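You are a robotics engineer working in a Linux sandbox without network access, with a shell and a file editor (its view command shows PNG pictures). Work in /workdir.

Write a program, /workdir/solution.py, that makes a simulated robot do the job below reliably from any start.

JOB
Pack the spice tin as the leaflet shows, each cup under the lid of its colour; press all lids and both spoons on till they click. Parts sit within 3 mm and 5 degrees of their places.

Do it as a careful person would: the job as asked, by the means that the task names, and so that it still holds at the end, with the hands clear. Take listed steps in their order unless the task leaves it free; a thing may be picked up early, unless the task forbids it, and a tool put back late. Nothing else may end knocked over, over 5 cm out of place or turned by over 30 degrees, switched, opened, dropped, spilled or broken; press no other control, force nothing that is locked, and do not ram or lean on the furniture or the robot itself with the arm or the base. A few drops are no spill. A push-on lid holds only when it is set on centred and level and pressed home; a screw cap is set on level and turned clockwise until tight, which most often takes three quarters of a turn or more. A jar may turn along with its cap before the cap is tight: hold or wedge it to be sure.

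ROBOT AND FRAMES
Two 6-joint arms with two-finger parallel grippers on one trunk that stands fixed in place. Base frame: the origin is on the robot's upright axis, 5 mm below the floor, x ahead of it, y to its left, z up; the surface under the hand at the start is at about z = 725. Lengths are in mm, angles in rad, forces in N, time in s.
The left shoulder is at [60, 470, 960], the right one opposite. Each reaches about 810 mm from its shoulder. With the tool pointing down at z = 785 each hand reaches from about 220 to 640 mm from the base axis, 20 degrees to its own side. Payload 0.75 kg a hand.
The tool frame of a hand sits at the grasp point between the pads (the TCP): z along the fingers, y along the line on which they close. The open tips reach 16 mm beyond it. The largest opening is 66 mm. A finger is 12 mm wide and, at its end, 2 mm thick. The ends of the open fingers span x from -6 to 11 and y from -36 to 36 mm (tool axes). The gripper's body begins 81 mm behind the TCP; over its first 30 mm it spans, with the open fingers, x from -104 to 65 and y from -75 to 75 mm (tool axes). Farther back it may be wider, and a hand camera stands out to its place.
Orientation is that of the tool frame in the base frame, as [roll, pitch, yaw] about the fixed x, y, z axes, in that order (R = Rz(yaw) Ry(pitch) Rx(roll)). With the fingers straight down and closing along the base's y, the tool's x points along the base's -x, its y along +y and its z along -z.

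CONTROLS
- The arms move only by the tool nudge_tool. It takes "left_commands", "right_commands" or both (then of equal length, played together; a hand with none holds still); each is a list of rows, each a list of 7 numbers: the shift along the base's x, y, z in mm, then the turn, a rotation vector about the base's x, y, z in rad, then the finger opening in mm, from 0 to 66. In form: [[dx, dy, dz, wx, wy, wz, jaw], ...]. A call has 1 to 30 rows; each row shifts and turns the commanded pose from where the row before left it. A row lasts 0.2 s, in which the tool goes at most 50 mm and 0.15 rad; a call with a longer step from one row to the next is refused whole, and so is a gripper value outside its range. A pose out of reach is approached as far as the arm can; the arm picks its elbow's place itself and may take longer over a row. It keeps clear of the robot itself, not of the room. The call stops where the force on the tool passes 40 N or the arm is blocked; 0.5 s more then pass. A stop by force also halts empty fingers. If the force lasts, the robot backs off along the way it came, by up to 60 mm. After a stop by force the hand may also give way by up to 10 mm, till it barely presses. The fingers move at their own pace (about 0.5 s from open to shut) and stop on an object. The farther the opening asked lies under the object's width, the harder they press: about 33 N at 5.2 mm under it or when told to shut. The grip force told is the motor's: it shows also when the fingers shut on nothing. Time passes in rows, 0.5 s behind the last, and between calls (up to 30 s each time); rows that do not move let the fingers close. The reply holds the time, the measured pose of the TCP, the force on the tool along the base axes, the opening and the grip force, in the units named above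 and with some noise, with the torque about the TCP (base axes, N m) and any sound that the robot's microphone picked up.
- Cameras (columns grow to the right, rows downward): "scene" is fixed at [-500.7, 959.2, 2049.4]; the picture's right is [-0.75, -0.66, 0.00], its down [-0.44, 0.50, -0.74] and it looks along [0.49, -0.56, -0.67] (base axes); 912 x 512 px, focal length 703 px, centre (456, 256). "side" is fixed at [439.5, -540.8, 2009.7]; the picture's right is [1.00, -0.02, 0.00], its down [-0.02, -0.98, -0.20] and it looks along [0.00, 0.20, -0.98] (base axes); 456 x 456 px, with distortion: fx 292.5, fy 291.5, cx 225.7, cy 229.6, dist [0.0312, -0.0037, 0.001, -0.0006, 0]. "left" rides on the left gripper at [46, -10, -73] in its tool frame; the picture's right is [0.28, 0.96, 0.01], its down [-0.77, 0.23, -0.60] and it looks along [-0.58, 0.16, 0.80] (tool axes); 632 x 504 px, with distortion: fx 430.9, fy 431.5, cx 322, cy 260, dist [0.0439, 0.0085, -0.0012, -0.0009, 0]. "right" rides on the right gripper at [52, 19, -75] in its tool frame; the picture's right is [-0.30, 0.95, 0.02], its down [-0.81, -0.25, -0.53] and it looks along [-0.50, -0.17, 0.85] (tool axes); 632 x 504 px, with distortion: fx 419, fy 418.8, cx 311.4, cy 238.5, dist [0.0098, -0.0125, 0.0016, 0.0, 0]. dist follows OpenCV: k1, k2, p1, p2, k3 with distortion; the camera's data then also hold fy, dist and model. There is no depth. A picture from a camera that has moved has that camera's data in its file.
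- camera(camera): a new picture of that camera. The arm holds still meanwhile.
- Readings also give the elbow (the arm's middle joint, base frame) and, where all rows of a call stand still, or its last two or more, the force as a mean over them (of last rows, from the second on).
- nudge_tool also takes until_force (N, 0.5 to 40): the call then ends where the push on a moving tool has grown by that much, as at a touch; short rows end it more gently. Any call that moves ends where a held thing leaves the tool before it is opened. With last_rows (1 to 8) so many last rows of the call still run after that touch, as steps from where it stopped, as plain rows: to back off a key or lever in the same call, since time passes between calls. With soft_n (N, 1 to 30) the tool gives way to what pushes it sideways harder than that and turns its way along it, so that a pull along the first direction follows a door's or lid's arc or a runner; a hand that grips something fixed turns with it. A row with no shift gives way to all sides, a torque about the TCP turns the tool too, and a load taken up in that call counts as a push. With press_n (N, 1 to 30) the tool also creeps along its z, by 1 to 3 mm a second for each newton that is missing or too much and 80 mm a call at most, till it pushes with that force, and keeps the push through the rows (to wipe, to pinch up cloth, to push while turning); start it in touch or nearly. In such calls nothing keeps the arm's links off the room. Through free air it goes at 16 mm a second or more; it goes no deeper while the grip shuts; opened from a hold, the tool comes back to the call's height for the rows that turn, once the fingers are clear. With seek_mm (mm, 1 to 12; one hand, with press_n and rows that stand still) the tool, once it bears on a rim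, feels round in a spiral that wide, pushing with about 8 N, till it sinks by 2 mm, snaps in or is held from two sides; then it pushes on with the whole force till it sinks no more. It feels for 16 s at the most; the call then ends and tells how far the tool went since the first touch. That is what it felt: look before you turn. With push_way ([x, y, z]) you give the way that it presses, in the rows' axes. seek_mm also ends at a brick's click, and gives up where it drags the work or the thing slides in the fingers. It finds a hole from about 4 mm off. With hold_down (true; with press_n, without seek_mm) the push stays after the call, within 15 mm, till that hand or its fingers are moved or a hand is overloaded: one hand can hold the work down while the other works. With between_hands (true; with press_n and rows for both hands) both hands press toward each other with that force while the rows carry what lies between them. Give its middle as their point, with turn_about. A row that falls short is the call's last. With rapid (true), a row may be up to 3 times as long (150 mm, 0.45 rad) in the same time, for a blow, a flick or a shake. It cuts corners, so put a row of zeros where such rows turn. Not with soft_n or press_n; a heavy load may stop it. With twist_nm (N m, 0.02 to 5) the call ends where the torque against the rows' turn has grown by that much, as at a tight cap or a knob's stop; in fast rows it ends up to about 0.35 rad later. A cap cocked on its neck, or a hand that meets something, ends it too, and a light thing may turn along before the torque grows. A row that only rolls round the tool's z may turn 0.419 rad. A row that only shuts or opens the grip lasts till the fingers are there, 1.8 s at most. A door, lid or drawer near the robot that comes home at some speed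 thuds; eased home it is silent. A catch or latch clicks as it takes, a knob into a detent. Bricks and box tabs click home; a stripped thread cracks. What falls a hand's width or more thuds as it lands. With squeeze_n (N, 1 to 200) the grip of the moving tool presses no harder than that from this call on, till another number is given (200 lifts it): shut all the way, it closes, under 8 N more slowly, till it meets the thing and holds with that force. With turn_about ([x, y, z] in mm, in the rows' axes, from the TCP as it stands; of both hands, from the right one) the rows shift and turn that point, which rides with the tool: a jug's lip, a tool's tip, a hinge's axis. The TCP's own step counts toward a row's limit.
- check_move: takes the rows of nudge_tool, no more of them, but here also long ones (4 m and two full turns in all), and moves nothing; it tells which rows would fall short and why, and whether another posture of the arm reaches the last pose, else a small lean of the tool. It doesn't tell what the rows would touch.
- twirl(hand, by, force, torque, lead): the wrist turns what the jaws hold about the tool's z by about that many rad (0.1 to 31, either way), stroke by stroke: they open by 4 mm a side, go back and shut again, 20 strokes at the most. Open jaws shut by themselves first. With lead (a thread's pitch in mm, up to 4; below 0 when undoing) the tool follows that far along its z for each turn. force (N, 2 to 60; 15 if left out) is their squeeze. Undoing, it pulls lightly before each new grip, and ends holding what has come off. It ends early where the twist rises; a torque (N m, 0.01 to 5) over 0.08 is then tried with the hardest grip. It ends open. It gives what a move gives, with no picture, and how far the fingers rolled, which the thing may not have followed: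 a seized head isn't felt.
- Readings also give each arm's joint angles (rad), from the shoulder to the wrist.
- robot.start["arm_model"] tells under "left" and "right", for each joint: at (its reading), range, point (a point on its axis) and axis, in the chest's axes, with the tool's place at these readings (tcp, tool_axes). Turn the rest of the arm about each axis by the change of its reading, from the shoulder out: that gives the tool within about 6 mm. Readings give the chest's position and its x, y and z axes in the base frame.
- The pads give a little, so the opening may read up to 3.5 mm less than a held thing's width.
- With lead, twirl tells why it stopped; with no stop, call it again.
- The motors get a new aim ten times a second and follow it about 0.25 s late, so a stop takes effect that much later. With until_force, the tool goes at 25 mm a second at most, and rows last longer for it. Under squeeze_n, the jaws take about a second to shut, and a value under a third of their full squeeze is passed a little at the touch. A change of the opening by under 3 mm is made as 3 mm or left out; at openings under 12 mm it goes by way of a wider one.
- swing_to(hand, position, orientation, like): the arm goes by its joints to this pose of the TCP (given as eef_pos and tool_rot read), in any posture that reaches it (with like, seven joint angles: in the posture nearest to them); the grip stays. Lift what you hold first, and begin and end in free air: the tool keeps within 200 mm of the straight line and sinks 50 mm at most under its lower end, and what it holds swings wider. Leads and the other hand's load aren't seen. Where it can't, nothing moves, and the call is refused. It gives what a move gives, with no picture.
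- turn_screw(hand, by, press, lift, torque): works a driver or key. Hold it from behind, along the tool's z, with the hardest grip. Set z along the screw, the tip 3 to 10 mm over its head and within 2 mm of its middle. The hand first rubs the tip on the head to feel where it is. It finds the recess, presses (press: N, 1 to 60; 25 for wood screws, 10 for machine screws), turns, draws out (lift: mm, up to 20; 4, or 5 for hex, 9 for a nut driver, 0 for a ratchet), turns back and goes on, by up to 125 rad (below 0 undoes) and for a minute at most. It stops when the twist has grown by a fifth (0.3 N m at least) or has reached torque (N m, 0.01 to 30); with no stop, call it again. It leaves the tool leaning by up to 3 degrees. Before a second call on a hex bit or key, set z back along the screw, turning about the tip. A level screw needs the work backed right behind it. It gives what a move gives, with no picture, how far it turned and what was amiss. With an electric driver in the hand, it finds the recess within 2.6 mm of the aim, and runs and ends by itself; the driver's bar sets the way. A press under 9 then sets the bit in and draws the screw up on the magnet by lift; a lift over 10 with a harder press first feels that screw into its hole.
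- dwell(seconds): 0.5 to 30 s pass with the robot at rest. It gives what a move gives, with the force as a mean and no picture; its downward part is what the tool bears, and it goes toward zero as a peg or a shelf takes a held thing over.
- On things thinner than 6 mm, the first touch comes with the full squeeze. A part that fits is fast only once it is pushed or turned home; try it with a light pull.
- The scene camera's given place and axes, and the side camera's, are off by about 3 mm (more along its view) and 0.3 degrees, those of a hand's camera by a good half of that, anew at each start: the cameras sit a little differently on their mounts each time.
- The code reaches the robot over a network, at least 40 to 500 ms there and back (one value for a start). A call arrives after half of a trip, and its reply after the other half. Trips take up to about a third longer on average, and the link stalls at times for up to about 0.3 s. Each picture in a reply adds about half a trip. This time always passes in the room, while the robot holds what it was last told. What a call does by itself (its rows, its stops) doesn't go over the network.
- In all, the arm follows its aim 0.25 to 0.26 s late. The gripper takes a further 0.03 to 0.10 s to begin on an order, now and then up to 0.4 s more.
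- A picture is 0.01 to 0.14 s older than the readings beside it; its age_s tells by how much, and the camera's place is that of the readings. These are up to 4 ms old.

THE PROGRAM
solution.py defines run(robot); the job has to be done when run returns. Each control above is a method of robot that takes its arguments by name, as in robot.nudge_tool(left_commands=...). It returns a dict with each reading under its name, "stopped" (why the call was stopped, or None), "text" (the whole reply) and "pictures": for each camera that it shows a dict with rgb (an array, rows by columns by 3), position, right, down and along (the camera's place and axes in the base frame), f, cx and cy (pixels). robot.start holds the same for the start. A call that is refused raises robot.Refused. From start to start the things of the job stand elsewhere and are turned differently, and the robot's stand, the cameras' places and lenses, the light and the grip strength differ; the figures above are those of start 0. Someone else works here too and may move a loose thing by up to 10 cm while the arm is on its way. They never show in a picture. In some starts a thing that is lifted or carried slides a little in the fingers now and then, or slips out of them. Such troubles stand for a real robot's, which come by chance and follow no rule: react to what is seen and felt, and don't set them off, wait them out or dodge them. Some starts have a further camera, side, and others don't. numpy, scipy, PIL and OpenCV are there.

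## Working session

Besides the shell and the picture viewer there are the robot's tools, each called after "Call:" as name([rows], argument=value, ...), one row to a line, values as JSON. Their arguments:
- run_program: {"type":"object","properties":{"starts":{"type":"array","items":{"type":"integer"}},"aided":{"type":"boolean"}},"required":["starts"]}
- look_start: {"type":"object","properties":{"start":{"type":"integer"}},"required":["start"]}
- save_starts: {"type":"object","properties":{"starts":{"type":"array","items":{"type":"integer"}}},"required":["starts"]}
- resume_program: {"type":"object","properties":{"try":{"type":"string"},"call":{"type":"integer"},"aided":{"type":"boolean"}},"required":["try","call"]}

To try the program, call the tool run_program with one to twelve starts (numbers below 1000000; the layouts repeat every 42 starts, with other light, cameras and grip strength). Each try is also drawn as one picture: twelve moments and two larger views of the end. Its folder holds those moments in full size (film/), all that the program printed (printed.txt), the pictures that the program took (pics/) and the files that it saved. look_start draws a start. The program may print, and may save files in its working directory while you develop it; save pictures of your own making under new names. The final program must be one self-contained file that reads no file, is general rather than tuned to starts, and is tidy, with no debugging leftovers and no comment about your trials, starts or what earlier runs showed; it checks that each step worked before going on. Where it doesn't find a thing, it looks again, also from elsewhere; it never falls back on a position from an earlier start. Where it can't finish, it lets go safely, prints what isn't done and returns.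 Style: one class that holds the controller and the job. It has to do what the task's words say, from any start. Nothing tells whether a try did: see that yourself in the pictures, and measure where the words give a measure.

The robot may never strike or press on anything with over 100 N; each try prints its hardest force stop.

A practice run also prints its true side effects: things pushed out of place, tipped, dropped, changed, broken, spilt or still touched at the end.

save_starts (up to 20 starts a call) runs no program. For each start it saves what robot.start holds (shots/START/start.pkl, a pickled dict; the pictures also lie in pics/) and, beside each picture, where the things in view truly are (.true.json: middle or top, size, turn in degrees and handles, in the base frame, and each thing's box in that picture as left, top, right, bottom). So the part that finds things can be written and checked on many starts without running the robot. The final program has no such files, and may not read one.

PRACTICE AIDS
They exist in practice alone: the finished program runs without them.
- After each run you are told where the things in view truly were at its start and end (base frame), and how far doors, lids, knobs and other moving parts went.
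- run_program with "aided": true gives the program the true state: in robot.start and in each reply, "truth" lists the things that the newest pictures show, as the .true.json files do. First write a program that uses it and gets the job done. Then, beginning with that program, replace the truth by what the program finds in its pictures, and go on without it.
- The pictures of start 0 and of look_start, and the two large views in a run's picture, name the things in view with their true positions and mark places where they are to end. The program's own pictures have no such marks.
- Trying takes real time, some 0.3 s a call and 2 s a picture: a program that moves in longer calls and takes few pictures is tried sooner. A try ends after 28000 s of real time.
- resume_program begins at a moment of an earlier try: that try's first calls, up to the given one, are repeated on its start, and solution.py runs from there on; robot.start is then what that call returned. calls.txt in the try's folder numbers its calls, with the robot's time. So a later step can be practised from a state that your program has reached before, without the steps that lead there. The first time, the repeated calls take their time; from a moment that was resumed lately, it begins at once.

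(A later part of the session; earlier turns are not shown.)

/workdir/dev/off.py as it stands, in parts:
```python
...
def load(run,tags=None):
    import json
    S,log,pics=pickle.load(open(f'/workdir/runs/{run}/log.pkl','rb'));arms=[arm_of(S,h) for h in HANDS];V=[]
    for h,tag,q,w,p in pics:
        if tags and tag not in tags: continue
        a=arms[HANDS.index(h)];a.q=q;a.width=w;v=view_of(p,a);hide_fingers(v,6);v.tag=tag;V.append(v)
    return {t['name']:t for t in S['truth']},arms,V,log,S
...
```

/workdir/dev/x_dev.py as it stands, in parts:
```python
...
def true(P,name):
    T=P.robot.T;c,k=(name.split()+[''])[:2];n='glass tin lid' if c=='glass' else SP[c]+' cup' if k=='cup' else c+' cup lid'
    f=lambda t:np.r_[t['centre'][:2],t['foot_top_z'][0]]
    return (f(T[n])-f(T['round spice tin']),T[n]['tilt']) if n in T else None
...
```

```bash
cd /workdir && cat src/h_see.py
```

```text
    # ------------------------------------------------------------ seeing

    def look(self, arm):
        view = view_of(self.listen(self.robot.camera(camera=arm.hand))["pictures"][arm.hand], arm)
        hide_fingers(view, 8)
        return view

    def sweep(self, arm, gazes):
        """Takes a picture for each spot, height, swing and lean."""
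        views, arm.jaw = [], arm.jaw if arm.load else OPEN
        for spot, height, swing, lean in gazes:
            self.attempt(self.travel, arm, *gaze(arm, np.r_[spot[:2], self.table], height, swing, lean))
            views.append(self.look(arm))
        return views

    def floor(self, place):
        """The height of the table or the tray at a place."""
        return self.table + TRAY_FLOOR * any(self.outside(tray, place) < 0 for tray in self.trays)

    @staticmethod
    def outside(tray, places):
        return (np.abs((places - tray.at) @ tray.axes)[..., :2] - tray.half).max(-1)

    def search(self, views, kind, middle, half, count, rough=False):
        """Things of a kind that stand at about the height of middle, with their edges fitted."""
        found = detect(views, kind, self.size, middle, half, count)
        for thing in found:
            near = nearest_views(views, thing)
            if kind is GLASS:
                thing.axes = (detect(near, GLASS_CLIPS, self.size, thing.at, 3) + [thing])[0].axes
            slack = [1.5, 1.5, 2.5 if rough else 1, 0, 0, 0.02, 0.012 if rough else 0.002]
            thing.support, thing.seen = fit(near, thing, slack, tin=self.tin if self.in_tin(thing) else None)
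            thing.colour, thing.packed = colour_of(near, thing), False
        return [thing for thing in found if thing.support + thing.score > 0.9 and thing.seen > 0.25]

    def in_tin(self, thing):
        return thing.kind in (CUP, LID) and norm((thing.at - self.tin.at)[:2]) < BORE * self.size

    def find_tin_and_trays(self, side):
        """Looks over the whole table from high up."""
        for arm in self.arms:
            self.views += self.sweep(arm, [((x, -arm.side * y), HIGH, side * swing, lean) for x, y, swing, lean in (
                (400, 470, -0.6, -0.3), (560, 450, 0.5, -0.1), (560, 270, -0.8, 0.0), (380, 280, 0.9, -0.3),
                (370, 80, -0.5, -0.2), (540, 60, 0.4, 0.1), (450, -120, -0.3, 0.15))])
        calibrate(self.arms, self.views)
        tins = [tin for z in range(696, 745, 8) for size in np.arange(0.9, 1.11, 0.025)
                for tin in detect(self.views, TIN, size, np.array([450.0, -70.0, z]), 320)]
        self.tin = max(tins, key=lambda tin: tin.score, default=None)
        if not tins or self.tin.score < 0.4:
            raise Trouble("the tin was not found")
        fit(nearest_views(self.views, self.tin), self.tin, [2, 2, 4, 0, 0, 0, 0.02], TIN.mark)
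        self.table, self.size = self.tin.at[2], self.tin.size
        self.trays = (detect(self.views, CUP_TRAY, 1.0, self.tin.at + [0, -250, 0], 200)
                      + detect(self.views, LID_TRAY, self.size, self.tin.at + [0, 330, 0], 220))
        if len(self.trays) < 2:
            raise Trouble("the trays were not found")

    def find_parts(self, side):
        """Looks at the work from closer by, calibrates the arms on it and names the parts."""
        tin, cups, lids = self.tin.at, self.trays[0].at, self.trays[1].at + 90 * self.trays[1].axes[:, 1]
        for arm, own, other in ((self.left, lids, tin), (self.right, cups, (tin + lids) / 2)):
            self.views += self.sweep(arm, [(spot, self.table + height, side * swing, lean) for spot, height, swing, lean in (
                (other, 230, 0.3, 0.45), (tin, 150, -0.2, 0.5), (tin, 190, 0.8, 0.1), ((tin + own) / 2, 170, -1.1, 0.0),
                ((tin + own) / 2, 200, 1.3, -0.25), (own, 150, 0.0, 0.3), (own, 170, -0.7, -0.25), (own, 200, 0.7, -0.1))])
        points = calibrate(self.arms, self.views)
        fit(nearest_views(self.views, self.tin), self.tin, [3, 3, 3, 0, 0, 0, 0.01], TIN.mark)
        self.table = self.tin.at[2]
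        cups, lids, glass, spoons = [
            self.search(self.views, kind, np.r_[self.trays[kind is not CUP].at[:2], self.table + TRAY_FLOOR], half, count, True)
            for kind, half, count in ((CUP, 260, 9), (LID, 330, 9), (GLASS, 240, 1), (SPOON, 330, 2))]
        if min(len(cups), len(lids)) < 7 or len(glass + spoons) < 3:
            raise Trouble(f"only {len(cups)} cups, {len(lids + glass)} lids and {len(spoons)} spoons were found")
        self.cups, self.lids = sort_by_colour(cups, CUP.colours), sort_by_colour(lids, LID.colours)
        self.glass, self.spoons = glass[0], spoons
        self.parts = self.cups + self.lids + glass + spoons
        self.size = np.median([thing.size for thing in self.cups + self.lids + glass * 7])
        names = [f"{colour} {what}" for what in ("cup", "lid") for colour in COLOURS]
        for thing, name in zip(self.parts + [self.tin], names + ["glass lid", "first spoon", "second spoon", "tin"]):
            thing.name, thing.size, thing.packed = name, self.size, thing is self.tin
            near = nearest_views(self.views, thing)
            fit(near, thing, [0.7, 0.7, 0.7, 0, 0, 0.005, 0])
            thing.colour = colour_of(near, thing)
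        self.table = self.tin.at[2]
        for tray in self.trays:
            tray.at[2] = self.table
            fit_tray(self.views, tray)
        apart = np.min([self.outside(tray, points) for tray in self.trays] + [norm((points - tin)[:, :2]) - 100], 0)
        tall = points[:, 2] > self.table + np.where(apart > 0, 15, 80)
        self.clutter = cKDTree(points[tall & (points[:, 2] < HIGH - 50)])

    def survey(self):
        self.table = 720.0
        for arm in self.arms:
            self.park(arm)
            self.synchronise(arm)
        for step in (self.find_tin_and_trays, self.find_parts):
            try:
                step(1)
            except Trouble:
                step(-0.6)

    def nearest_arm(self, place):
        return min(self.arms, key=lambda arm: norm(place - arm.shoulder))

    def sightings(self, views, thing, middle, half):
        """Whatever looks like a thing within half of middle, but for the parts that are known to be there."""
        return [found for found in self.search(views, thing.kind, middle, half, 1 + min(int(half / 15), 9))
                if all(norm(other.at - found.at) > 20 for other in self.parts
                       if other is not thing and other.kind is thing.kind)]

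    @staticmethod
    def adopt(thing, found):
        flip = thing.kind is GLASS and found.axes[:, 0] @ thing.axes[:, 0] < 0
        thing.at, thing.axes = found.at, found.axes @ turn(UP * np.pi * flip)

    def locate(self, views, thing):
        """Sets a thing where the views show it, close to where it is thought to be. True if it is there."""
        for found in self.sightings(views, thing, thing.at, 12):
            self.adopt(thing, found)
            return True
        return False

    def seek(self, thing):
        """Looks for a thing that is not where it was: near by at first, then all over the work."""
        before, views = thing.at, []
        levels = [before[2]] if thing.packed else [self.table + 3, self.goals(thing)[0].at[2] + 3]
        for spot in [before, self.tin.at] + [tray.at for tray in self.trays]:
            views += self.sweep(self.nearest_arm(spot), [(spot, self.table + 260, swing, 0.1) for swing in (-0.7, 0.7)])
            found = [sighting for level in levels for sighting in self.sightings(views, thing, np.r_[spot[:2], level], 220)]
            merits = [sighting.score + sighting.support - 0.6 * np.std(sighting.colour - thing.colour) for sighting in found]
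            if max(merits, default=0) > 1.0:
                self.adopt(thing, found[np.argmax(merits)])
                for other in self.parts + [self.tin]:
                    if thing.packed and other.packed and other is not thing:
                        other.at = other.at + thing.at - before
                return
        raise Trouble(f"the {thing.name} was not found")

    def see_load(self, arm):
        """Measures how the load sits in the fingers. Returns the view, with the load masked out, and if it was seen."""
        view, thing = self.look(arm), arm.load
        if not holds(arm):
            raise Trouble(f"the {thing.name} slipped from the fingers")
        for slack in (1.0, 2.5, 5.0):
            thing.at, thing.axes = view.p + view.axes @ arm.hold, view.axes @ arm.hold_axes
            if fit([view], thing, slack * np.array([1.5, 1.5, 1.5, 0.025, 0.025, 0.015, 0]))[0] > 0.55:
                arm.hold, arm.hold_axes = view.axes.T @ (thing.at - view.p), view.axes.T @ thing.axes
                for piece in thing.kind.opaque:
                    hide(view, thing.at + thing.size * piece @ thing.axes.T, 4)
                return view, True
        return view, False
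```

```bash
cd /workdir && cat src/i_plan.py src/j_skills.py
```

```text
    # ------------------------------------------------------------ planning

    def clearance(self, points, ignore):
        """How far each point is from the tin, the parts, the table and the robot's own stand."""
        def beside(across, above):
            return np.hypot(np.maximum(across, 0), np.maximum(above, 0)) + np.minimum(np.maximum(across, above), 0)

        z, middle = points[..., 2], points.reshape(-1, 3).mean(0)
        wall = np.abs(norm(points[..., :2] - self.tin.at[:2]) - (BORE + TIN.radius) / 2 * self.size) - 1.6
        gap = np.minimum(beside(wall, z - self.tin.at[2] - TIN.height * self.size), z - self.table + 1)
        gap = np.minimum(gap, beside(points[..., 0] - STAND[0], np.abs(z - STAND[1]) - STAND[2]))
        for thing in self.parts:
            if thing is not ignore and norm((thing.at - middle)[:2]) < thing.kind.radius + 100:
                for x, radius, top in self.size * np.array(thing.kind.solids):
                    at = thing.at + x * thing.axes[:, 0]
                    gap = np.minimum(gap, beside(norm(points[..., :2] - at[:2]) - radius, z - at[2] - top))
        return gap

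    def pose_costs(self, arm, tips, axes, opening, ignore):
        """How awkward it is to have the fingertips at these places with these axes."""
        p = tips - axes @ TIP
        wrist = p - arm.tool_length * axes[..., 2] - arm.shoulder
        far = np.maximum(norm(wrist), norm(wrist + UP * 35))
        swing = np.abs(wrap(heading_of(axes[..., 1]) - np.pi / 2 - heading_of(wrist)))
        lean = np.arccos(-np.clip(axes[..., 2, 2], -1, 1))
        bend, rise = np.arccos(np.minimum(norm(wrist) / arm.span, 1)), np.arcsin(wrist[..., 2] / norm(wrist))
        pitch = np.arctan2(-axes[..., 2, 2], (axes[..., 2] * way(heading_of(wrist))).sum(-1)) - bend + rise
        cost = (4 * lean ** 2 + 300 * np.maximum(lean - 0.5, 0) ** 2 + 0.15 * swing ** 2
                + (np.maximum(far - 545, 0) / 22) ** 2 + 30 * np.maximum(0.35 - pitch, 0))
        fine = (far < REACH) & (swing < 2.6) & (np.pi / 2 - bend - rise - arm.straight < arm.limits[1, 1] - 0.03)
        if fine.any():
            points = p[fine][:, None] + hand_points(opening) @ axes[fine].transpose(0, 2, 1)
            gap = np.minimum(self.clearance(points, ignore).min(1),
                             np.maximum(self.clutter.query(points[:, -45:], distance_upper_bound=50)[0].min(1) / 6, 1))
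            cost[fine] += 0.35 * np.maximum(4.5 - gap, 0) ** 2 + 20 * np.maximum(-gap, 0)
        return np.where(fine, cost, np.inf)

    def grip_point(self, kind, site, axes):
        """Where the fingertips hold a thing at a site."""
        grip = kind.grip
        return site.at + self.size * (grip.x * site.axes[:, 0] + grip.height * UP + grip.ahead * axes[..., 2] * [1, 1, 0])

    def grip_costs(self, arm, thing, site):
        """The grips on a thing at a site, by heading and lean: their axes and costs."""
        axes = turn(UP * heading_of(site.axes[:, 0])) @ HEADINGS[::12 if thing.kind is SPOON else 1, None] @ LEANS
        opening = thing.kind.grip.width * self.size + max(thing.kind.grip.room, 0)
        return axes, self.pose_costs(arm, self.grip_point(thing.kind, site, axes), axes, opening, thing)

    @staticmethod
    def best_carry(arm, thing, site, taking, leaving):
        """The cheapest way to take a thing by one of some grips and to leave it at a site by the same."""
        total = taking[1][:, None] + leaving[1]
        if thing.kind in (GLASS, SPOON):
            total[~np.eye(len(total), dtype=bool)] = np.inf
        take, leave, lean = np.unravel_index(total.argmin(), total.shape)
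        return Record(cost=total.min(), arm=arm, site=site, take=taking[0][take, lean], leave=leaving[0][leave, lean])

    def free_spots(self, radius, ignore):
        """Level places on the table or a tray with nothing within radius."""
        corners = [tray.at + tray.axes[:, :2] @ (tray.half * [x, y])
                   for tray in self.trays for x in (-1, 1) for y in (-1, 1)]
        sides = ConvexHull(np.array(corners)[:, :2]).equations
        spots = np.mgrid[200:720:5, -600:600:5, self.table:self.table + 1].reshape(3, -1).T
        rims = np.min([self.outside(tray, spots) for tray in self.trays], 0)
        spots[:, 2] += TRAY_FLOOR * (rims < 0)
        free = ((spots[:, :2] @ sides[:, :2].T + sides[:, 2]).max(1) < 15 - 0.8 * radius) & (np.abs(rims + 6) > radius + 8)
        for thing in self.parts + [self.tin]:
            if thing is not ignore and not (thing.packed and ignore is self.tin):
                for x, reach, _ in self.size * np.array(thing.kind.solids):
                    free &= norm((spots - thing.at - x * thing.axes[:, 0])[:, :2]) > radius + reach
        return spots[free]

    def resting_sites(self, thing, arms):
        """A few free sites for a thing that are handy for the given arms."""
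        spots, sites = self.free_spots(thing.kind.radius * self.size + 8, thing), []
        for _ in range(3):
            if len(spots):
                far = np.max([norm((spots - arm.shoulder)[:, :2]) for arm in arms], 0)
                spot = spots[np.argmin(np.maximum(far, 520) + 0.05 * norm(spots - thing.at))]
                spots = spots[norm(spots - spot) > 35]
                for heading in np.arange(0, 2 * np.pi, np.pi / 12 if thing.kind in (GLASS, SPOON) else 7):
                    sites.append(Record(at=spot, axes=turn(UP * heading), packed=False))
        return sites

    def plan(self, thing, goals):
        """The next carry that brings a thing to one of its goals, straight or by way of a resting site."""
        taking = {arm.hand: self.grip_costs(arm, thing, thing) for arm in self.arms}
        leaving = {arm.hand: [self.grip_costs(arm, thing, goal) for goal in goals] for arm in self.arms}
        carries = [self.best_carry(arm, thing, goal, taking[arm.hand], grips)
                   for arm in self.arms for goal, grips in zip(goals, leaving[arm.hand])]
        for first, second in product(self.arms, repeat=2):
            least = taking[first.hand][1].min() + min(grips[1].min() for grips in leaving[second.hand]) + DETOUR
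            if least < min(carry.cost for carry in carries):
                for site in self.resting_sites(thing, (first, second)):
                    carry = self.best_carry(first, thing, site, taking[first.hand], self.grip_costs(first, thing, site))
                    onward = self.grip_costs(second, thing, site)
                    carry.cost += DETOUR + min(self.best_carry(second, thing, None, onward, grips).cost
                                               for grips in leaving[second.hand])
                    carries.append(carry)
        return min(carries, key=lambda carry: carry.cost)

    def place_for_tin(self):
        """Where the tin is handiest for both arms, without leaving its place by much."""
        def strain(distance):
            return (np.maximum(distance - 600, 0) / 30) ** 2

        spots = self.free_spots(TIN.radius * self.size + 3, self.tin)
        spots = spots[(norm(spots - self.tin.at) < 44) & (spots[:, 0] < self.tin.at[0] + 5) & (spots[:, 2] == self.table)]
        spots = np.vstack([self.tin.at, spots])
        right, left = (norm((spots - arm.shoulder)[:, :2]) for arm in self.arms)
        glass = np.minimum(left, np.maximum(right, norm((self.glass.at - self.right.shoulder)[:2])))
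        costs = 3 * strain(glass) + sum(np.minimum(strain(own + 50), strain(other + 50) + DETOUR)
                                        for own, other in ((right, left), (left, right)))
        return spots[np.argmin(costs + 4 * (np.arange(len(spots)) > 0))]

    def choose_heading(self):
        """Turns the ring of cups so that the spoons will lie along an arm, whichever way is handiest."""
        parts, self.parts, costs = self.parts, self.spoons, {}
        for arm, side in product(self.arms, (-1, 1)):
            self.heading = bearing(arm, self.tin.at) + side * np.pi / 2
            clips = self.clips(self.goals(self.glass)[0])
            costs[self.heading] = sum(min(self.plan(spoon, clips).cost, HOPELESS) + self.handiest(spoon, clip)[0]
                                      for spoon, clip in zip(self.spoons, clips))
        self.parts, self.heading = parts, min(costs, key=costs.get)

    def handiest(self, thing, site):
        """The cost, the arm and the axes of the best grip on a thing at a site."""
        grips = [(arm, *self.grip_costs(arm, thing, site)) for arm in self.arms]
        arm, axes, costs = min(grips, key=lambda grip: grip[2].min())
        return costs.min(), arm, axes.reshape(-1, 3, 3)[costs.argmin()]

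    # ------------------------------------------------------------ the places in the tin

    def slot(self, index):
        """Where the foot of a cup belongs."""
        outward = way(self.heading + (index - 1) * np.pi / 3) * (index > 0)
        return self.tin.at + self.size * (UP * TIN_FLOOR + RING * outward)

    def gap_for(self, cup):
        """The spot near a cup's slot where it best passes its neighbours and the wall."""
        slot = self.slot(self.cups.index(cup))
        spots = slot + np.mgrid[-4:4.1:0.2, -4:4.1:0.2, 0:1].reshape(3, -1).T
        room = [(BORE - CUP.radius) * self.size - norm((spots - self.tin.at)[:, :2])]
        room += [norm((spots - other.at)[:, :2]) - 2 * CUP.radius * self.size for other in self.cups if other.packed]
        return spots[np.argmin((np.maximum(1.5 - np.array(room), 0) ** 2).sum(0) + 0.3 * norm(spots - slot) ** 2)]

    def clips(self, glass):
        """The sites of the two spoons on the glass lid."""
        axes = glass.axes @ turn(UP * np.pi * (glass.axes[:, 1] @ way(self.heading) > 0))
        return [Record(at=glass.at + self.size * axes @ [0, y, SPOON_SEAT], axes=axes, packed=True) for y in (-CLIP, CLIP)]

    def base_of(self, thing):
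        """What a part is set on."""
        return self.cups[self.lids.index(thing)] if thing.kind is LID else self.glass if thing.kind is SPOON else self.tin

    def goals(self, thing):
        """The sites at which a part counts as packed."""
        if thing.kind is SPOON:
            return [clip for clip in self.clips(self.glass)
                    if all(norm(clip.at - spoon.at) > 20 or not spoon.packed for spoon in self.spoons)]
        if thing.kind is GLASS:
            return [Record(at=self.tin.at + UP * GLASS_SEAT * self.size, axes=turn(UP * (self.heading + angle)), packed=True)
                    for angle in (-np.pi / 2, np.pi / 2)]
        at = self.gap_for(thing) if thing.kind is CUP else self.base_of(thing).at + UP * LID_SEAT * self.size
        return [Record(at=at, axes=np.eye(3), packed=True)]

    def tops(self):
        """What shows of each packed cup: its lid, or else the cup."""
        return [lid if lid.packed else cup for cup, lid in zip(self.cups, self.lids) if cup.packed]

    def see_tin(self, views):
        """Sets the tin and what is packed where close views show them. Returns the things that were found."""
        before = {thing: thing.at for thing in self.parts + [self.tin] if thing.packed}
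        shown = [self.glass] if self.glass.packed else [self.tin] + self.tops()
        found = [thing for thing in shown if self.locate(views, thing)]
        if not found:
            return found
        shift = np.median([thing.at - before[thing] for thing in found], 0)
        for thing in before.keys() - found:
            thing.at = thing.at + shift
        for cup, lid in zip(self.cups, self.lids):
            if lid.packed:
                cup.at = lid.at - UP * LID_SEAT * self.size
        turns = [wrap(heading_of(cup.at - self.tin.at) - heading_of(self.slot(i) - self.tin.at))
                 for i, cup in enumerate(self.cups) if i and cup.packed]
        self.heading += np.mean(turns or 0)
        return found

    # ------------------------------------------------------------ handling the parts

    def inspect(self, arm, thing, tips, axes):
        """Finds a thing from a short way back along the fingers."""
        arm.jaw = OPEN
        self.travel(arm, tips - axes @ [-5, 0, 60 + thing.kind.radius], axes)
        self.synchronise(arm)
        views = [self.look(arm)]
        if not (thing in self.see_tin(views) if thing.packed else self.locate(views, thing)):
            before = thing.at
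            self.seek(self.tin if thing.packed else thing)
            if norm(thing.at - before) > 5:
                raise Trouble(f"the {thing.name} was moved")

    def reach_for(self, arm, thing, tips, axes, opening):
        """Brings the fingertips straight down to a place on a thing."""
        above = np.r_[tips[:2], thing.at[2] + thing.kind.height * self.size + 5]
        arm.jaw = opening
        self.move(arm, (in_reach(arm, above + UP * 25 - axes @ TIP, axes, REACH), axes, 20),
                  (above + UP * 8 - axes @ TIP, axes, 8))
        self.guide(arm, TIP, above, axes, 1.5)
        if self.guide(arm, TIP, tips, axes, 1.0)[2] > 2:
            raise Trouble(f"the fingers did not get down to the {thing.name}")

    def drag(self, thing, goal):
        """Hooks the shut fingers inside a thing's rim and draws it along."""
        x, radius, height = self.size * np.array(thing.kind.hook)
        onward = way(heading_of(goal - thing.at))
        hook = x * thing.axes[:, 0] + radius * onward + UP * height
        arm = self.nearest_arm(thing.at + hook)
        poses = (HEADINGS[:, None] @ LEANS).reshape(-1, 3, 3)
        axes = poses[self.pose_costs(arm, thing.at + hook, poses, 0, thing).argmin()]
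        self.inspect(arm, thing, thing.at + UP * height, axes)
        self.reach_for(arm, thing, thing.at + hook, axes, 0)
        shift = (goal - thing.at) * [1, 1, 0]
        self.move(arm, (arm.p + shift + 0.14 * radius * onward, axes, 4))
        thing.at = thing.at + shift
        self.move(arm, (arm.p - 0.07 * radius * onward + UP * 3, axes, 3), (arm.p + UP * 40, axes, 10))
        self.seek(thing)

    def grasp(self, arm, thing, axes):
        kind, expected = thing.kind, thing.axes
        self.inspect(arm, thing, self.grip_point(kind, thing, axes) + axes @ [20, 0, -15] * (kind is SPOON), axes)
        if kind in (GLASS, SPOON):
            change = heading_of((thing.axes @ expected.T)[:, 0])
            if abs(change) > 0.15:
                raise Trouble(f"the {thing.name} has turned")
            axes = turn(UP * change) @ axes
        width = kind.grip.width * self.size
        self.reach_for(arm, thing, self.grip_point(kind, thing, axes), axes, width + kind.grip.room)
        self.set_jaws(arm, max(width - 9 * np.sign(kind.grip.room), 0))
        arm.load = thing
        arm.hold, arm.hold_axes = arm.axes.T @ (thing.at - arm.p) * [1, 0, 1], axes.T @ thing.axes
        if not holds(arm) or abs(arm.width - width) > 5 + 0.2 * width:
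            self.release(arm, thing)
            raise Trouble(f"the fingers missed the {thing.name}")

    def hold_pose(self, arm, site, axes):
        """The tool's axes, near the given ones, at which its load stands as at the site."""
        level = site.axes @ arm.hold_axes.T
        if arm.load.kind in (CUP, LID):
            level = turn(UP * (heading_of(axes[:, 1]) - heading_of(level[:, 1]))) @ level
        return level

    def vantage(self, arm, view, site, place, axes):
        """The tool place near the given one from which a site shows best past the load in the view."""
        base = self.base_of(arm.load)
        edge = base.at + base.size * base.kind.outline[:, :3] @ base.axes.T
        edge = edge[norm((edge - site.at)[:, :2]) < (55 if base is self.glass else np.inf)]
        places = place + np.mgrid[-70:71:10, -70:71:10, 0:1].reshape(3, -1).T
        seen = sample(view, project(view, (edge - places[:, None]) @ axes @ view.axes.T + view.p))[1].mean(1)
        costs = self.pose_costs(arm, places + axes @ TIP, np.tile(axes, (len(places), 1, 1)), arm.width, arm.load)
        return places[np.argmax(np.minimum(seen, 0.85) - 0.002 * norm(places - place) - np.minimum(costs, 500) / 20)]

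    def bring(self, carry):
        """Carries the load over its site. Returns the site as a close look shows it, and the tool's axes for it."""
        arm, site, thing = carry.arm, carry.site, carry.arm.load
        self.rise(arm, 55)
        height = max(self.tin.at[2] + TIN.height * self.size + (50 if thing.kind is SPOON else 22), site.at[2] + 45)
        place = np.r_[site.at[:2], height] - carry.leave @ arm.hold
        if site.packed:
            place = self.vantage(arm, self.see_load(arm)[0], site, place, carry.leave)
        self.travel(arm, place, carry.leave)
        view, seen = self.see_load(arm)
        if site.packed:
            if not seen:
                raise Trouble(f"the {thing.name} sits askew in the fingers")
            found = self.see_tin([view])
            if self.base_of(thing) not in found and len(found) < 2:
                before = self.tin.at
                self.seek(self.glass if self.glass.packed else self.tin)
                site.at = site.at + self.tin.at - before
                raise Trouble("the tin was moved")
            site = min(self.goals(thing), key=lambda goal: norm(goal.at - site.at) + np.abs(goal.axes - site.axes).sum())
        axes = self.hold_pose(arm, site, carry.leave)
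        if stretch(arm, site.at - axes @ arm.hold, axes) > REACH + 3:
            raise Trouble(f"the {thing.name} cannot be set down as it is held")
        inward = (self.tin.at - site.at) * [0.06, 0.06, 0] * site.packed
        self.move(arm, (in_reach(arm, np.r_[site.at[:2], height - 8] + inward - axes @ arm.hold, axes, REACH), axes, 15))
        self.guide(arm, arm.hold, site.at + inward / 2 + UP * (thing.kind.entry * self.size + 14), axes, 2.0)
        return site, axes

    def lower(self, arm, site, axes):
        """Lines the load up just over its site and lets it down."""
        entry = arm.load.kind.entry * self.size * site.packed
        self.guide(arm, arm.hold, site.at + UP * (entry + 5), axes, 0.6 if site.packed else 3, 7)
        if entry > 15:
            if self.guide(arm, arm.hold, site.at + UP * (entry - 7), axes, 3, 1)[2] > 4.5:
                raise Trouble(f"the {arm.load.name} caught on its neighbours")
            self.guide(arm, arm.hold, site.at + UP * 7, axes, 1.5)
        self.guide(arm, arm.hold, site.at + UP, axes, 3, 1)

    def press(self, arm, goal, clicks):
        """Bears down harder and harder on the load, keeping it over the goal, till it has clicked."""
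        slack = arm.aim - arm.q
        for _ in range(16):
            if self.clicks > clicks or arm.force[2] > 30:
                break
            lever, J = arm.axes @ arm.hold, arm.J.copy()
            J[:3] += np.cross(J[3:].T, lever).T
            aside = np.linalg.solve(J, np.r_[0.7 * (goal - arm.p - lever)[:2], 0, 0, 0, 0])
            self.send(arm, [arm.aim + aside - 3 * J[2] / STIFFNESS] * 2)
        self.send(arm, [arm.q + slack] * 2)

    def settle(self, arm, goal):
        """Takes the weight of the load and eases it to the goal."""
        axes = arm.axes
        goal = np.r_[goal[:2], min((arm.p + axes @ arm.hold)[2], goal[2] + 1) + 1]
        self.move(arm, (arm.p + UP * 3, axes, 2))
        self.guide(arm, arm.hold, goal, axes, 0.6, 6)

    def release(self, arm, site):
        thing, arm.load = arm.load, None
        thing.at, thing.axes, thing.packed = np.r_[(arm.p + arm.axes @ arm.hold)[:2], site.at[2]], site.axes, site.packed
        self.set_jaws(arm, thing.kind.grip.width * self.size + thing.kind.grip.room)
        self.rise(arm, 40)

    def put(self, carry):
        arm, thing = carry.arm, carry.arm.load
        site, axes = self.bring(carry)
        clicks = self.clicks
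        if not site.packed:
            self.lower(arm, site, axes)
            self.guide(arm, arm.hold, site.at - UP, axes, 3, 2)
        elif thing.kind is CUP:
            self.lower(arm, site, axes)
            self.see_tin([self.see_load(arm)[0]])
            self.guide(arm, arm.hold, self.slot(self.cups.index(thing)), axes, 0.6, 6)
        else:
            if self.attempt(self.lower, arm, site, axes):
                self.attempt(self.press, arm, site.at, clicks)
            if self.clicks == clicks:
                raise Trouble(f"the {thing.name} did not click")
            if thing.kind is LID:
                self.attempt(self.settle, arm, self.slot(self.lids.index(thing)) + UP * LID_SEAT * self.size)
        self.release(arm, site)
```

```bash
cd /workdir && cat src/k_job.py dev/x_dev.py dev/x_job.py dev/x_surv2.py dev/t6.py dev/build.py dev/ed.py
```

```text
    # ------------------------------------------------------------ the job

    def attempt(self, step, *values):
        """Runs a step. False if it met with trouble."""
        try:
            step(*values)
        except Trouble as trouble:
            self.trouble = trouble
            return False
        return True

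    def set_aside(self, arm):
        """Puts the load down on a free spot."""
        thing, lean = arm.load, np.argmax(LEANS[:, 2] @ arm.hold_axes[:, 2])
        carries = []
        for site in self.resting_sites(thing, [arm]):
            grips = [values[:, lean:lean + 1] for values in self.grip_costs(arm, thing, site)]
            carries.append(self.best_carry(arm, thing, site, grips, grips))
        for carry in sorted(carries, key=lambda carry: carry.cost)[:3]:
            if holds(arm):
                self.attempt(self.put, carry)

    def transfer(self, thing):
        """Brings a part to its place, or a stage nearer to it."""
        carry = self.plan(thing, self.goals(thing))
        if carry.cost > HOPELESS:
            if thing.kind is SPOON:
                self.drag(thing, thing.at + 70 * way(heading_of(self.trays[1].at - thing.at) / 2))
            raise Trouble(f"the {thing.name} cannot be reached")
        arm = carry.arm
        self.grasp(arm, thing, carry.take)
        for _ in range(3):
            if holds(arm):
                self.attempt(self.put, carry)
        if holds(arm):
            self.set_aside(arm)
        if arm.load:
            thing.at, arm.load = np.r_[(arm.p + arm.axes @ arm.hold)[:2], self.table + TRAY_FLOOR], None
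            self.attempt(self.rise, arm, 40)
            self.seek(thing)

    def pack(self, things):
        for thing in things:
            for _ in range(9):
                if not thing.packed:
                    self.attempt(self.transfer, thing)
            if not thing.packed:
                raise self.trouble

    def review(self):
        """Looks the tin over from two sides. Returns the views."""
        for _ in range(2):
            arm = self.nearest_arm(self.tin.at)
            views = self.sweep(arm, [(self.tin.at, self.table + 175, swing, 0.25) for swing in (-0.4, 0.4)])
            if self.see_tin(views):
                break
            self.seek(self.glass if self.glass.packed else self.tin)
        return views

    def straighten(self, thing, goal):
        _, arm, axes = self.handiest(thing, thing)
        self.grasp(arm, thing, axes)
        self.attempt(self.settle, arm, np.r_[self.slot(goal)[:2], thing.at[2]])
        self.release(arm, thing)

    def tidy(self):
        """Eases cups that stand off their places back to them."""
        for _ in range(5):
            self.review()
            misses = [norm((cup.at - self.slot(i))[:2]) for i, cup in enumerate(self.cups)]
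            if max(misses) < 1.7:
                return
            self.attempt(self.straighten, self.tops()[np.argmax(misses)], np.argmax(misses))

    def check_spoons(self):
        views = self.review()
        for spoon in self.spoons:
            clip = min(self.clips(self.glass), key=lambda clip: norm(clip.at - spoon.at))
            spoon.packed = self.locate(views, spoon) and norm(spoon.at - clip.at) < 3

    def run(self):
        try:
            self.survey()
            place = self.place_for_tin()
            for _ in range(2):
                if 10 < norm(place - self.tin.at) < 50:
                    self.attempt(self.drag, self.tin, place)
            self.choose_heading()
            for things in (self.cups, self.lids):
                self.pack(things)
                self.tidy()
            self.pack([self.glass] + self.spoons)
            self.check_spoons()
            self.pack(self.spoons)
        except Trouble as trouble:
            left = ", ".join(thing.name for thing in self.parts if not thing.packed)
            print(f"Stopped because {trouble}. Not packed: {left or 'all parts'}.")
        for arm in sorted(self.arms, key=lambda arm: arm.parked):
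            self.attempt(self.park, arm)


def run(robot):
    Packer(robot).run()
import pickle,time,copy,os
np.set_printoptions(precision=1,suppress=True,linewidth=200)
def _draw(v,t,o,before=None):
    im=(v.rgb*(0.7+0.3*v.clear[...,None])).clip(0,255).astype(np.uint8);P=t.at+t.size*o[:,:3]@t.axes.T
    f=(np.cross(o[:,3:6]@t.axes.T,t.axes[:,2])*(v.C-P)).sum(1)>0
    for u in project(v,P-np.outer(f*o[:,6]*t.size,t.axes[:,2])): cv2.circle(im,tuple((u*8).round().astype(int)),6,(0,255,255),-1,cv2.LINE_AA,3)
    return im
_fit=fit
def fit(views,thing,slack,outline=None,tin=None):
    a=thing.at;r=_fit(views,thing,slack,outline,tin)
    if len(views)==1 and hasattr(views[0],'n'):
        v=views[0];v.k=getattr(v,'k',0)+1;im=_draw(v,thing,thing.kind.outline if outline is None else outline)
        cv2.putText(im,'%d %.2f %.2f %s'%(v.n,*r,thing.at-a),(5,20),0,.6,(255,0,255),2);cv2.imwrite('fit_%03d_%d.jpg'%(v.n,v.k),im[...,::-1])
    return r
class Spy:
    def __init__(s,robot): s.r=robot;s.start=robot.start;s.Refused=robot.Refused;s.n=0;s.T={t['name']:t for t in robot.start.get('truth',[])};s.f=open('trace.txt','w');s.last=robot.start;s.spoons=[]
    def __getattr__(s,name):
        def call(**k):
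            if s.n>1500: raise SystemExit('too many calls')
            r=getattr(s.r,name)(**k);s.n+=1;s.T.update({t['name']:t for t in r.get('truth',[])})
            for t in r.get('truth',[]):
                if 'spoon' in t['name']: s.spoons=[u for u in s.spoons if norm(np.subtract(u['centre'],t['centre']))>3]+[t]
            if 'clock' in r and 'left_eef_pos' in r:
                s.last=r;x={k:v for k,v in r.items() if v and 'joints allow' not in k and not k.startswith(('stops so','stopped in')) and not k.startswith(('left_','right_','left joints','right joints','chest','clock','text','truth','pictures'))}
                if x: print('  !',s.n,str(x)[:300]);print('  !',s.n,x,file=s.f)
            return r
        return call
class Dev(Packer):
    def look(s,arm):
        v=Packer.look(s,arm);v.n=s.robot.n
        if s.parts:
            w=copy.copy(v);w.rgb=w.rgb.astype(np.uint8);w.arm=None;w.hand=arm.hand;pickle.dump(w.__dict__,open('view_%03d.pkl'%v.n,'wb'))
        return v
    def move(s,arm,*legs,**k):
        try: Packer.move(s,arm,*legs,**k)
        finally: print(s.robot.n,s.robot.last['clock'],arm.hand[0],'goal',legs[-1][0],'miss',arm.p-legs[-1][0],turn_of(arm.axes@legs[-1][1].T)*1e3,'F',arm.force,'w',arm.width,'spare',(arm.aim-arm.q-lead(arm,arm.q,arm.sense))*1e3,file=s.robot.f,flush=True)
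    def save(s,tag):
        K=['TIN','CUP','LID','GLASS','SPOON','CUP_TRAY','LID_TRAY']
        class Pk(pickle.Pickler):
            def persistent_id(_,o):
                if o is Record: return 'Record'
                for k in K:
                    if o is globals()[k]: return k
        Pk(open('state_%d.pkl'%s.robot.n,'wb')).dump({k:v for k,v in s.__dict__.items() if k not in('robot','views')});print('== saved',s.robot.n,tag,'t',s.robot.last['clock'])
    def load(s,run,n):
        class Un(pickle.Unpickler):
            def persistent_load(_,k): return globals()[k]
        s.__dict__.update(Un(open('/workdir/runs/%s/state_%d.pkl'%(run,n),'rb')).load());s.robot.n=n;s.views=[]
SP=dict(zip(COLOURS,'salt turmeric mustard chilli cardamom masala cumin'.split()))
def true(P,name):
    T=P.robot.T;c,k=(name.split()+[''])[:2];n='glass tin lid' if c=='glass' else SP[c]+' cup' if k=='cup' else c+' cup lid'
    f=lambda t:np.r_[t['centre'][:2],t['foot_top_z'][0]]
    return (f(T[n])-f(T['round spice tin']),T[n]['tilt']) if n in T else None
def resume(robot,run,n):
    P=Dev.__new__(Dev);P.robot=Spy(robot);P.load(run,n);return P
def _wrap(name,after):
    def f(s,*a,**k):
        arm=a[0] if hasattr(a[0],'hand') else None;pre=(getattr(arm,'hold',0),getattr(arm,'hold_axes',np.eye(3)),s.robot.n)
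        r=getattr(Packer,name)(s,*a,**k);after(s,a,r,pre);return r
    setattr(Dev,name,f)
def _t(s,*a): print('   ',s.robot.n,*a,file=s.robot.f,flush=True)
_wrap('see_load',lambda s,a,r,pre:_t(s,'HOLD',a[0].load.name,'w',a[0].width,a[0].hold-pre[0],turn_of(a[0].hold_axes@pre[1].T)*1e3))
_wrap('guide',lambda s,a,r,pre:_t(s,'GUIDE',r,'tol',a[4],'calls',s.robot.n-pre[2]))
_wrap('see_tin',lambda s,a,r,pre:_t(s,'SEE',s.tin.at,'head %.1f'%np.degrees(s.heading),[t.name for t in r],np.array([norm((c.at-s.slot(i))[:2]) for i,c in enumerate(s.cups) if c.packed])))
def _send(s,arm,aims):
    try: Packer.send(s,arm,aims)
    finally:
        if getattr(s,'goal',None) is not None: _t(s,'PRESS',arm.p+arm.axes@arm.hold-s.goal,'F',turn(-UP*bearing(arm,arm.p))@arm.force,arm.width,s.robot.last.get('heard'))
def _press(s,arm,goal,*a):
    s.goal=goal;_t(s,'PRESS0',arm.p+arm.axes@arm.hold-s.goal,'F',turn(-UP*bearing(arm,arm.p))@arm.force)
    try: return Packer.press(s,arm,goal,*a)
    finally: s.goal=None
Dev.send=_send;Dev.press=_press
def report(P):
    T=P.robot.T;c=np.array([true(P,t.name)[0][:2] for t in P.cups]);k=[i for i,t in enumerate(P.cups) if t.packed and i]
    if not k: return
    h=np.angle(np.mean([np.exp(1j*(heading_of(c[i])-(i-1)*np.pi/3)) for i in k]))
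    print('   true err',np.array([norm(c[i]-(i>0)*55.6*P.size*way(h+(i-1)*np.pi/3)[:2]) for i in [0]+k]),'believed',np.array([norm((P.cups[i].at-P.slot(i))[:2]) for i in [0]+k]),'tin',T['round spice tin']['centre'][:2])
def one(P,t):
    while not t.packed:
        carry=P.plan(t,P.goals(t));a=carry.arm;print(t.name,round(carry.cost,1),a.hand,carry.take[:,2],carry.leave[:,2],'' if carry.site.packed else carry.site.at)
        P.grasp(a,t,carry.take);P.put(carry);report(P);P.save(t.name)
def keep(P):
    V=[]
    for v in P.views:
        d={k:v.__dict__[k] for k in ('K','slop','q','width','p','axes','C','R','J')};d['hand']=v.arm.hand
        d['rgb']=cv2.imencode('.png',v.rgb.clip(0,255).round().astype(np.uint8))[1];d['clear']=cv2.imencode('.png',v.clear)[1];V.append(d)
    pickle.dump((V,P.robot.T,P.robot.spoons),open('views.pkl','wb'))
def run(robot):
    P=Dev(Spy(robot));t=time.process_time()
    try: P.survey()
    finally: keep(P)
    P.save('survey')
    e=[(t.at-P.tin.at)-true(P,t.name)[0] for t in P.parts[:15] if true(P,t.name)]
    print('size %.3f cpu %.0f'%(P.size,time.process_time()-t),'max err',np.abs(e).max(0),len(e),'spoons',np.array([[s.score,s.support] for s in P.spoons]).ravel()*10,np.array([min([norm((s.at-P.tin.at-np.array(u['centre'])+P.robot.T['round spice tin']['centre'])[:2]) for u in P.robot.spoons] or [-1]) for s in P.spoons]))
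exec(open('/workdir/dev/off.py').read())
def dry(P):
    o=[]
    for t in P.cups+P.lids+[P.glass]+P.spoons:
        s=''
        for _ in range(3):
            c=P.plan(t,P.goals(t));s+='%s%.0f/%.0f/%.0f'%(c.arm.hand[0],c.cost,100*np.arccos(-c.take[2,2]),stretch(c.arm,P.grip_point(t.kind,c.site,c.leave)-c.leave@TIP,c.leave))
            t.at,t.axes,t.packed=c.site.at,c.site.axes,c.site.packed
            if t.packed: break
            s+='>'
        o.append(s)
    print('  ',*o[:7]);print('  ',*o[7:14]);print('  ',*o[14:])
def prepared(st):
    P=surveyed(st)
    if not hasattr(P.trays[0],'half'):
        import os
        if not os.path.exists(f'/tmp/tr{st}.pkl'):
            V,T=views_of(P,f'029_start{st}')
            for t in P.trays: t.at[2]=P.table;fit_tray(V,t)
            pickle.dump([(t.at,t.half) for t in P.trays],open(f'/tmp/tr{st}.pkl','wb'))
        for t,(a,h) in zip(P.trays,pickle.load(open(f'/tmp/tr{st}.pkl','rb'))): t.at,t.half=a,h
    return P
if __name__=='__main__':
  ims=[]
  for st in map(int,sys.argv[1:]):
    P=prepared(st);d=lambda:np.round([norm((P.tin.at-a.shoulder)[:2]) for a in P.arms]);d0=d();p=P.place_for_tin();s=p-P.tin.at;P.tin.at=p
    t=time.time();P.choose_heading();print(st,d0,s[:2].round(),d(),'heading',round(np.degrees(P.heading)),round(time.time()-t),[t.half for t in P.trays]);ims.append(chart(P,str(st)));dry(P)
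  sheet(ims,3)
import sys,glob
s=''.join(open(f).read() for f in sorted(glob.glob('/workdir/src/*.py')))
for f in sys.argv[1:]: s+='\n\n'+open('/workdir/dev/'+f).read()
open('/workdir/solution.py','w').write(s);compile(s,'solution.py','exec')
def sub(f,*pairs):
    f='/workdir/'+f;s=open(f).read()
    for a,b in pairs:
        assert s.count(a)==1,(f,a,s.count(a)); s=s.replace(a,b)
    open(f,'w').write(s)
def cut(f,a,b,new):
    f='/workdir/'+f;s=open(f).read();i=s.index(a);j=s.index(b,i+1) if b else len(s);open(f,'w').write(s[:i]+new+s[j:])
```

```bash
cd /workdir && cat dev/off.py && ls runs | tail -20 && python - <<'E'
import json,glob
for st in (25,8,38,28,24,10,11):
    f=glob.glob(f'shots/{st}/pics/*side.true.json') or glob.glob(f'shots/{st}/pics/*scene.true.json')
    T=json.load(open(f[0]))
    print(st,type(T))
    if st==25: print(json.dumps(T)[:2500])
E
```

```text
import sys,pickle,glob,time,copy;sys.path.insert(0,'/workdir/dev')
import numpy as np
np.set_printoptions(precision=2,suppress=True,linewidth=200)
from plot import *
_s=''.join(open(f).read() for f in sorted(glob.glob('/workdir/src/*.py')));open('/tmp/all.py','w').write(_s);exec(compile(_s,'/tmp/all.py','exec'))
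def load6(st):
    L=pickle.load(open(f'/workdir/runs/006_start{st}/log.pkl','rb'));S=L[0][2]
    arms={h:arm_of(S,h) for h in HANDS};V=[]
    errs,pts=pickle.load(open(f'/workdir/v/cal{st}.pkl','rb'))
    for h,e in zip(HANDS,errs):
        a=arms[h];a.errors=e.copy();a.errors[6:9]+=a.eye-turn(e[9:])@a.eye
    T={}
    for i,e in enumerate(L[1:]):
        n,k,r=e[:3]
        if n=='camera':
            h=k['camera']
            if h not in arms or (st==0 and i<52): continue
            v=view_of(r['pictures'][h],arms[h]);hide_fingers(v,3);T.update({t['name']:t for t in r.get('truth',[])});v.call=i+1;V.append(v)
        elif 'left_eef_pos' in r:
            for h,a in arms.items(): a.q=joints_of(a,r);a.width=r[h+'_gripper_width']
    return T,arms,V
def draw(v,things,k=1,outline=None):
    im=cv2.resize((v.rgb*(0.6+0.4*v.clear[...,None])).clip(0,255).astype(np.uint8),None,fx=k,fy=k,interpolation=cv2.INTER_CUBIC)
    for t in things:
        o=t.kind.outline if outline is None else outline
        P=t.at+t.size*o[:,:3]@t.axes.T
        f=(np.cross(o[:,3:6]@t.axes.T,t.axes[:,2])*(v.C-P)).sum(1)>0
        for u in project(v,P-np.outer(f*o[:,6]*t.size,t.axes[:,2])): cv2.circle(im,tuple((((u+.5)*k-.5)*8).round().astype(int)),7,(0,255,255),-1,cv2.LINE_AA,3)
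    return im
def crop(v,t,n=380,outline=None):
    u=project(v,t.at+UP*t.kind.height/2);r=1.3*t.kind.radius*v.K[0,0]/((t.at-v.C)@v.R[:,2]);k=n/2/r
    w=copy.copy(v);M=np.array([[k,0,n/2-k*u[0]],[0,k,n/2-k*u[1]],[0,0,1]]);w.K=M@v.K
    w.rgb=cv2.warpAffine(v.rgb,M[:2],(n,n),flags=cv2.INTER_CUBIC);w.clear=cv2.warpAffine(v.clear,M[:2],(n,n))
    return draw(w,[t],outline=outline)
def load(run,tags=None):
    import json
    S,log,pics=pickle.load(open(f'/workdir/runs/{run}/log.pkl','rb'));arms=[arm_of(S,h) for h in HANDS];V=[]
    for h,tag,q,w,p in pics:
        if tags and tag not in tags: continue
        a=arms[HANDS.index(h)];a.q=q;a.width=w;v=view_of(p,a);hide_fingers(v,6);v.tag=tag;V.append(v)
    return {t['name']:t for t in S['truth']},arms,V,log,S
def load14(st):
    T,arms,V,log,S=load(f'014_start{st}');E,SL,pts=pickle.load(open(f'/workdir/v/c14_{st}.pkl','rb'))
    for a,e in zip(arms,E): a.errors=e
    for v,s in zip(V,SL): v.slop=s;pose_view(v)
    return T,arms,V,pts,S
def near(V,c,n=10,r=20): return sorted([v for v in V if sample(v,project(v,(c+r*way(np.arange(12)))[None]))[1].mean()>.8],key=lambda v:norm(v.C-c))[:n]
def foot(t): return np.r_[t['centre'][:2],t['foot_top_z'][0]]
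def state(run,n):
    class Un(pickle.Unpickler):
        def persistent_load(_,k): return globals()[k]
    P=Packer.__new__(Packer);P.__dict__.update(Un(open('/workdir/runs/%s/state_%d.pkl'%(run,n),'rb')).load());return P
def view(run,n):
    v=Record(**pickle.load(open('/workdir/runs/%s/view_%03d.pkl'%(run,n),'rb')));v.rgb=v.rgb.astype(np.float32);return v
def truth(st): 
    import json
    T={}
    for f in glob.glob(f'/workdir/shots/{st}/pics/*.true.json'):
        j=json.load(open(f));T.update({t['name']:t for t in (j if isinstance(j,list) else j['things'])})
    return T
def polar(v,c,r0,r1,step=.1,n=360):
    rr=np.arange(r0,r1,step);P=c+rr[:,None,None]*way(np.arange(n)*2*np.pi/n)[None];col,s=sample(v,project(v,P));return rr,col,s
def surveyed(st):
    d=sorted(glob.glob(f'/workdir/runs/*_start{st}/views.pkl'))[-1].split('/')[-2]
    n=min(int(f.split('_')[-1][:-4]) for f in glob.glob(f'/workdir/runs/{d}/state_*.pkl'));return state(d,n)
def views_of(P,run):
    V,T,sp=pickle.load(open(f'/workdir/runs/{run}/views.pkl','rb'));W=[]
    for d in V:
        v=Record(**d);v.rgb=cv2.imdecode(v.rgb,-1).astype(np.float32);v.clear=cv2.imdecode(v.clear,-1);v.arm=P.arms[HANDS.index(v.hand)];W.append(v)
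    return W,T
def chart(P,title='',k=.42):
    im=np.full((int(700*k),int(1300*k),3),255,np.uint8);u=lambda p:(int((650-p[1])*k),int((830-p[0])*k))
    for p in P.clutter.data: cv2.circle(im,u(p),1,(255,150,150) if p[2]<P.table+60 else (200,0,0),-1)
    for a in P.arms:
        for r in (560,650,700): cv2.circle(im,u(a.shoulder),int(r*k),(180,220,180),1)
    cv2.line(im,u((182,-650)),u((182,650)),(0,0,0))
    for t in P.trays: cv2.polylines(im,[np.array([u(t.at+t.axes[:,:2]@(t.kind.half*t.size*c)) for c in ([1,1],[1,-1],[-1,-1],[-1,1])])],True,(120,120,120))
    for t in P.parts+[P.tin]:
        for x,r,_ in P.size*np.array(t.kind.solids): cv2.circle(im,u(t.at+x*t.axes[:,0]),int(r*k),(0,0,200),1)
    cv2.putText(im,title,(3,15),0,.5,(0,0,0));return im
def sheet(ims,cols):
    ims=ims+[np.full_like(ims[0],255)]*(-len(ims)%cols);cv2.imwrite('/workdir/v/a.png',np.vstack([np.hstack(ims[i:i+cols]) for i in range(0,len(ims),cols)])[...,::-1])
021_start35
022_start35
023_start35
024_start35
025_start35
026_start35
027_start35
028_start35
029_start10
029_start11
029_start12
029_start19
029_start23
029_start24
029_start25
029_start28
029_start36
029_start38
029_start8
029_start9
25 <class 'dict'>
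{"time_s": 0.0, "things": [{"name": "round spice tin", "centre": [585.0, -143.0, 748.0], "size": [182.0, 182.0, 61.0], "yaw": -72.0, "tilt": 0, "foot_top_z": [718.0, 779.0], "box": [227, 188, 266, 228]}, {"name": "salt cup", "centre": [527.0, -367.0, 741.0], "size": [56.0, 56.0, 38.0], "yaw": 56.0, "tilt": 0, "foot_top_z": [722.0, 760.0], "box": [218, 245, 230, 258]}, {"name": "turmeric cup", "centre": [656.0, -320.0, 741.0], "size": [56.0, 56.0, 38.0], "yaw": 172.0, "tilt": 0, "foot_top_z": [722.0, 760.0], "box": [247, 241, 259, 254]}, {"name": "mustard cup", "centre": [549.0, -443.0, 741.0], "size": [56.0, 56.0, 38.0], "yaw": -47.0, "tilt": 0, "foot_top_z": [722.0, 760.0], "box": [219, 263, 231, 275]}, {"name": "chilli cup", "centre": [674.0, -424.0, 741.0], "size": [56.0, 56.0, 38.0], "yaw": -100.0, "tilt": 0, "foot_top_z": [722.0, 760.0], "box": [246, 265, 259, 277]}, {"name": "cardamom cup", "centre": [607.0, -402.0, 741.0], "size": [56.0, 56.0, 38.0], "yaw": -173.0, "tilt": 0, "foot_top_z": [722.0, 760.0], "box": [233, 257, 246, 270]}, {"name": "masala cup", "centre": [582.0, -285.0, 741.0], "size": [56.0, 56.0, 38.0], "yaw": -108.0, "tilt": 0, "foot_top_z": [722.0, 760.0], "box": [233, 231, 246, 244]}, {"name": "cumin cup", "centre": [625.0, -473.0, 741.0], "size": [56.0, 56.0, 38.0], "yaw": 127.0, "tilt": 0, "foot_top_z": [722.0, 760.0], "box": [233, 273, 246, 286]}, {"name": "white cup lid", "centre": [345.0, 331.0, 732.0], "size": [56.0, 56.0, 20.0], "yaw": -106.0, "tilt": 0, "foot_top_z": [722.0, 742.0], "box": [214, 109, 224, 119]}, {"name": "yellow cup lid", "centre": [425.0, 224.0, 732.0], "size": [56.0, 56.0, 20.0], "yaw": 87.0, "tilt": 0, "foot_top_z": [722.0, 742.0], "box": [224, 131, 235, 140]}, {"name": "black cup lid", "centre": [380.0, 272.0, 732.0],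 "size": [56.0, 56.0, 20.0], "yaw": -121.0, "tilt": 0, "foot_top_z": [722.0, 742.0], "box": [217, 121, 228, 131]}, {"name": "red cup lid", "centre": [521.0, 301.0, 732.0], "size": [56.0, 56.0, 20.0], "yaw": -141.0, "tilt": 0, "foot_top_z": [722.0, 742.0], "box": [246, 121, 256, 131]}, {"name": "green cup lid", "centre": [457.0, 360.0, 732.0], "size": [56.0, 56.0, 20.0], "yaw": 83.0, "tilt": 0, "foot_top_z": [722.0, 742.0], "box": [236, 108, 246, 118]}, {"name": "orange cup lid", "centre": [444.0, 287.0, 732.0], "size": [56.0, 56.0, 20.0], "yaw": -127.0, "tilt": 0, "foot_top_z": [722.0, 742.0], "box": [230, 120, 241, 131]}, {"name": "brown cup lid", "centre": [493.0, 229.0, 732.0], "size": [
8 <class 'dict'>
38 <class 'dict'>
28 <class 'dict'>
24 <class 'dict'>
10 <class 'dict'>
11 <class 'dict'>
```

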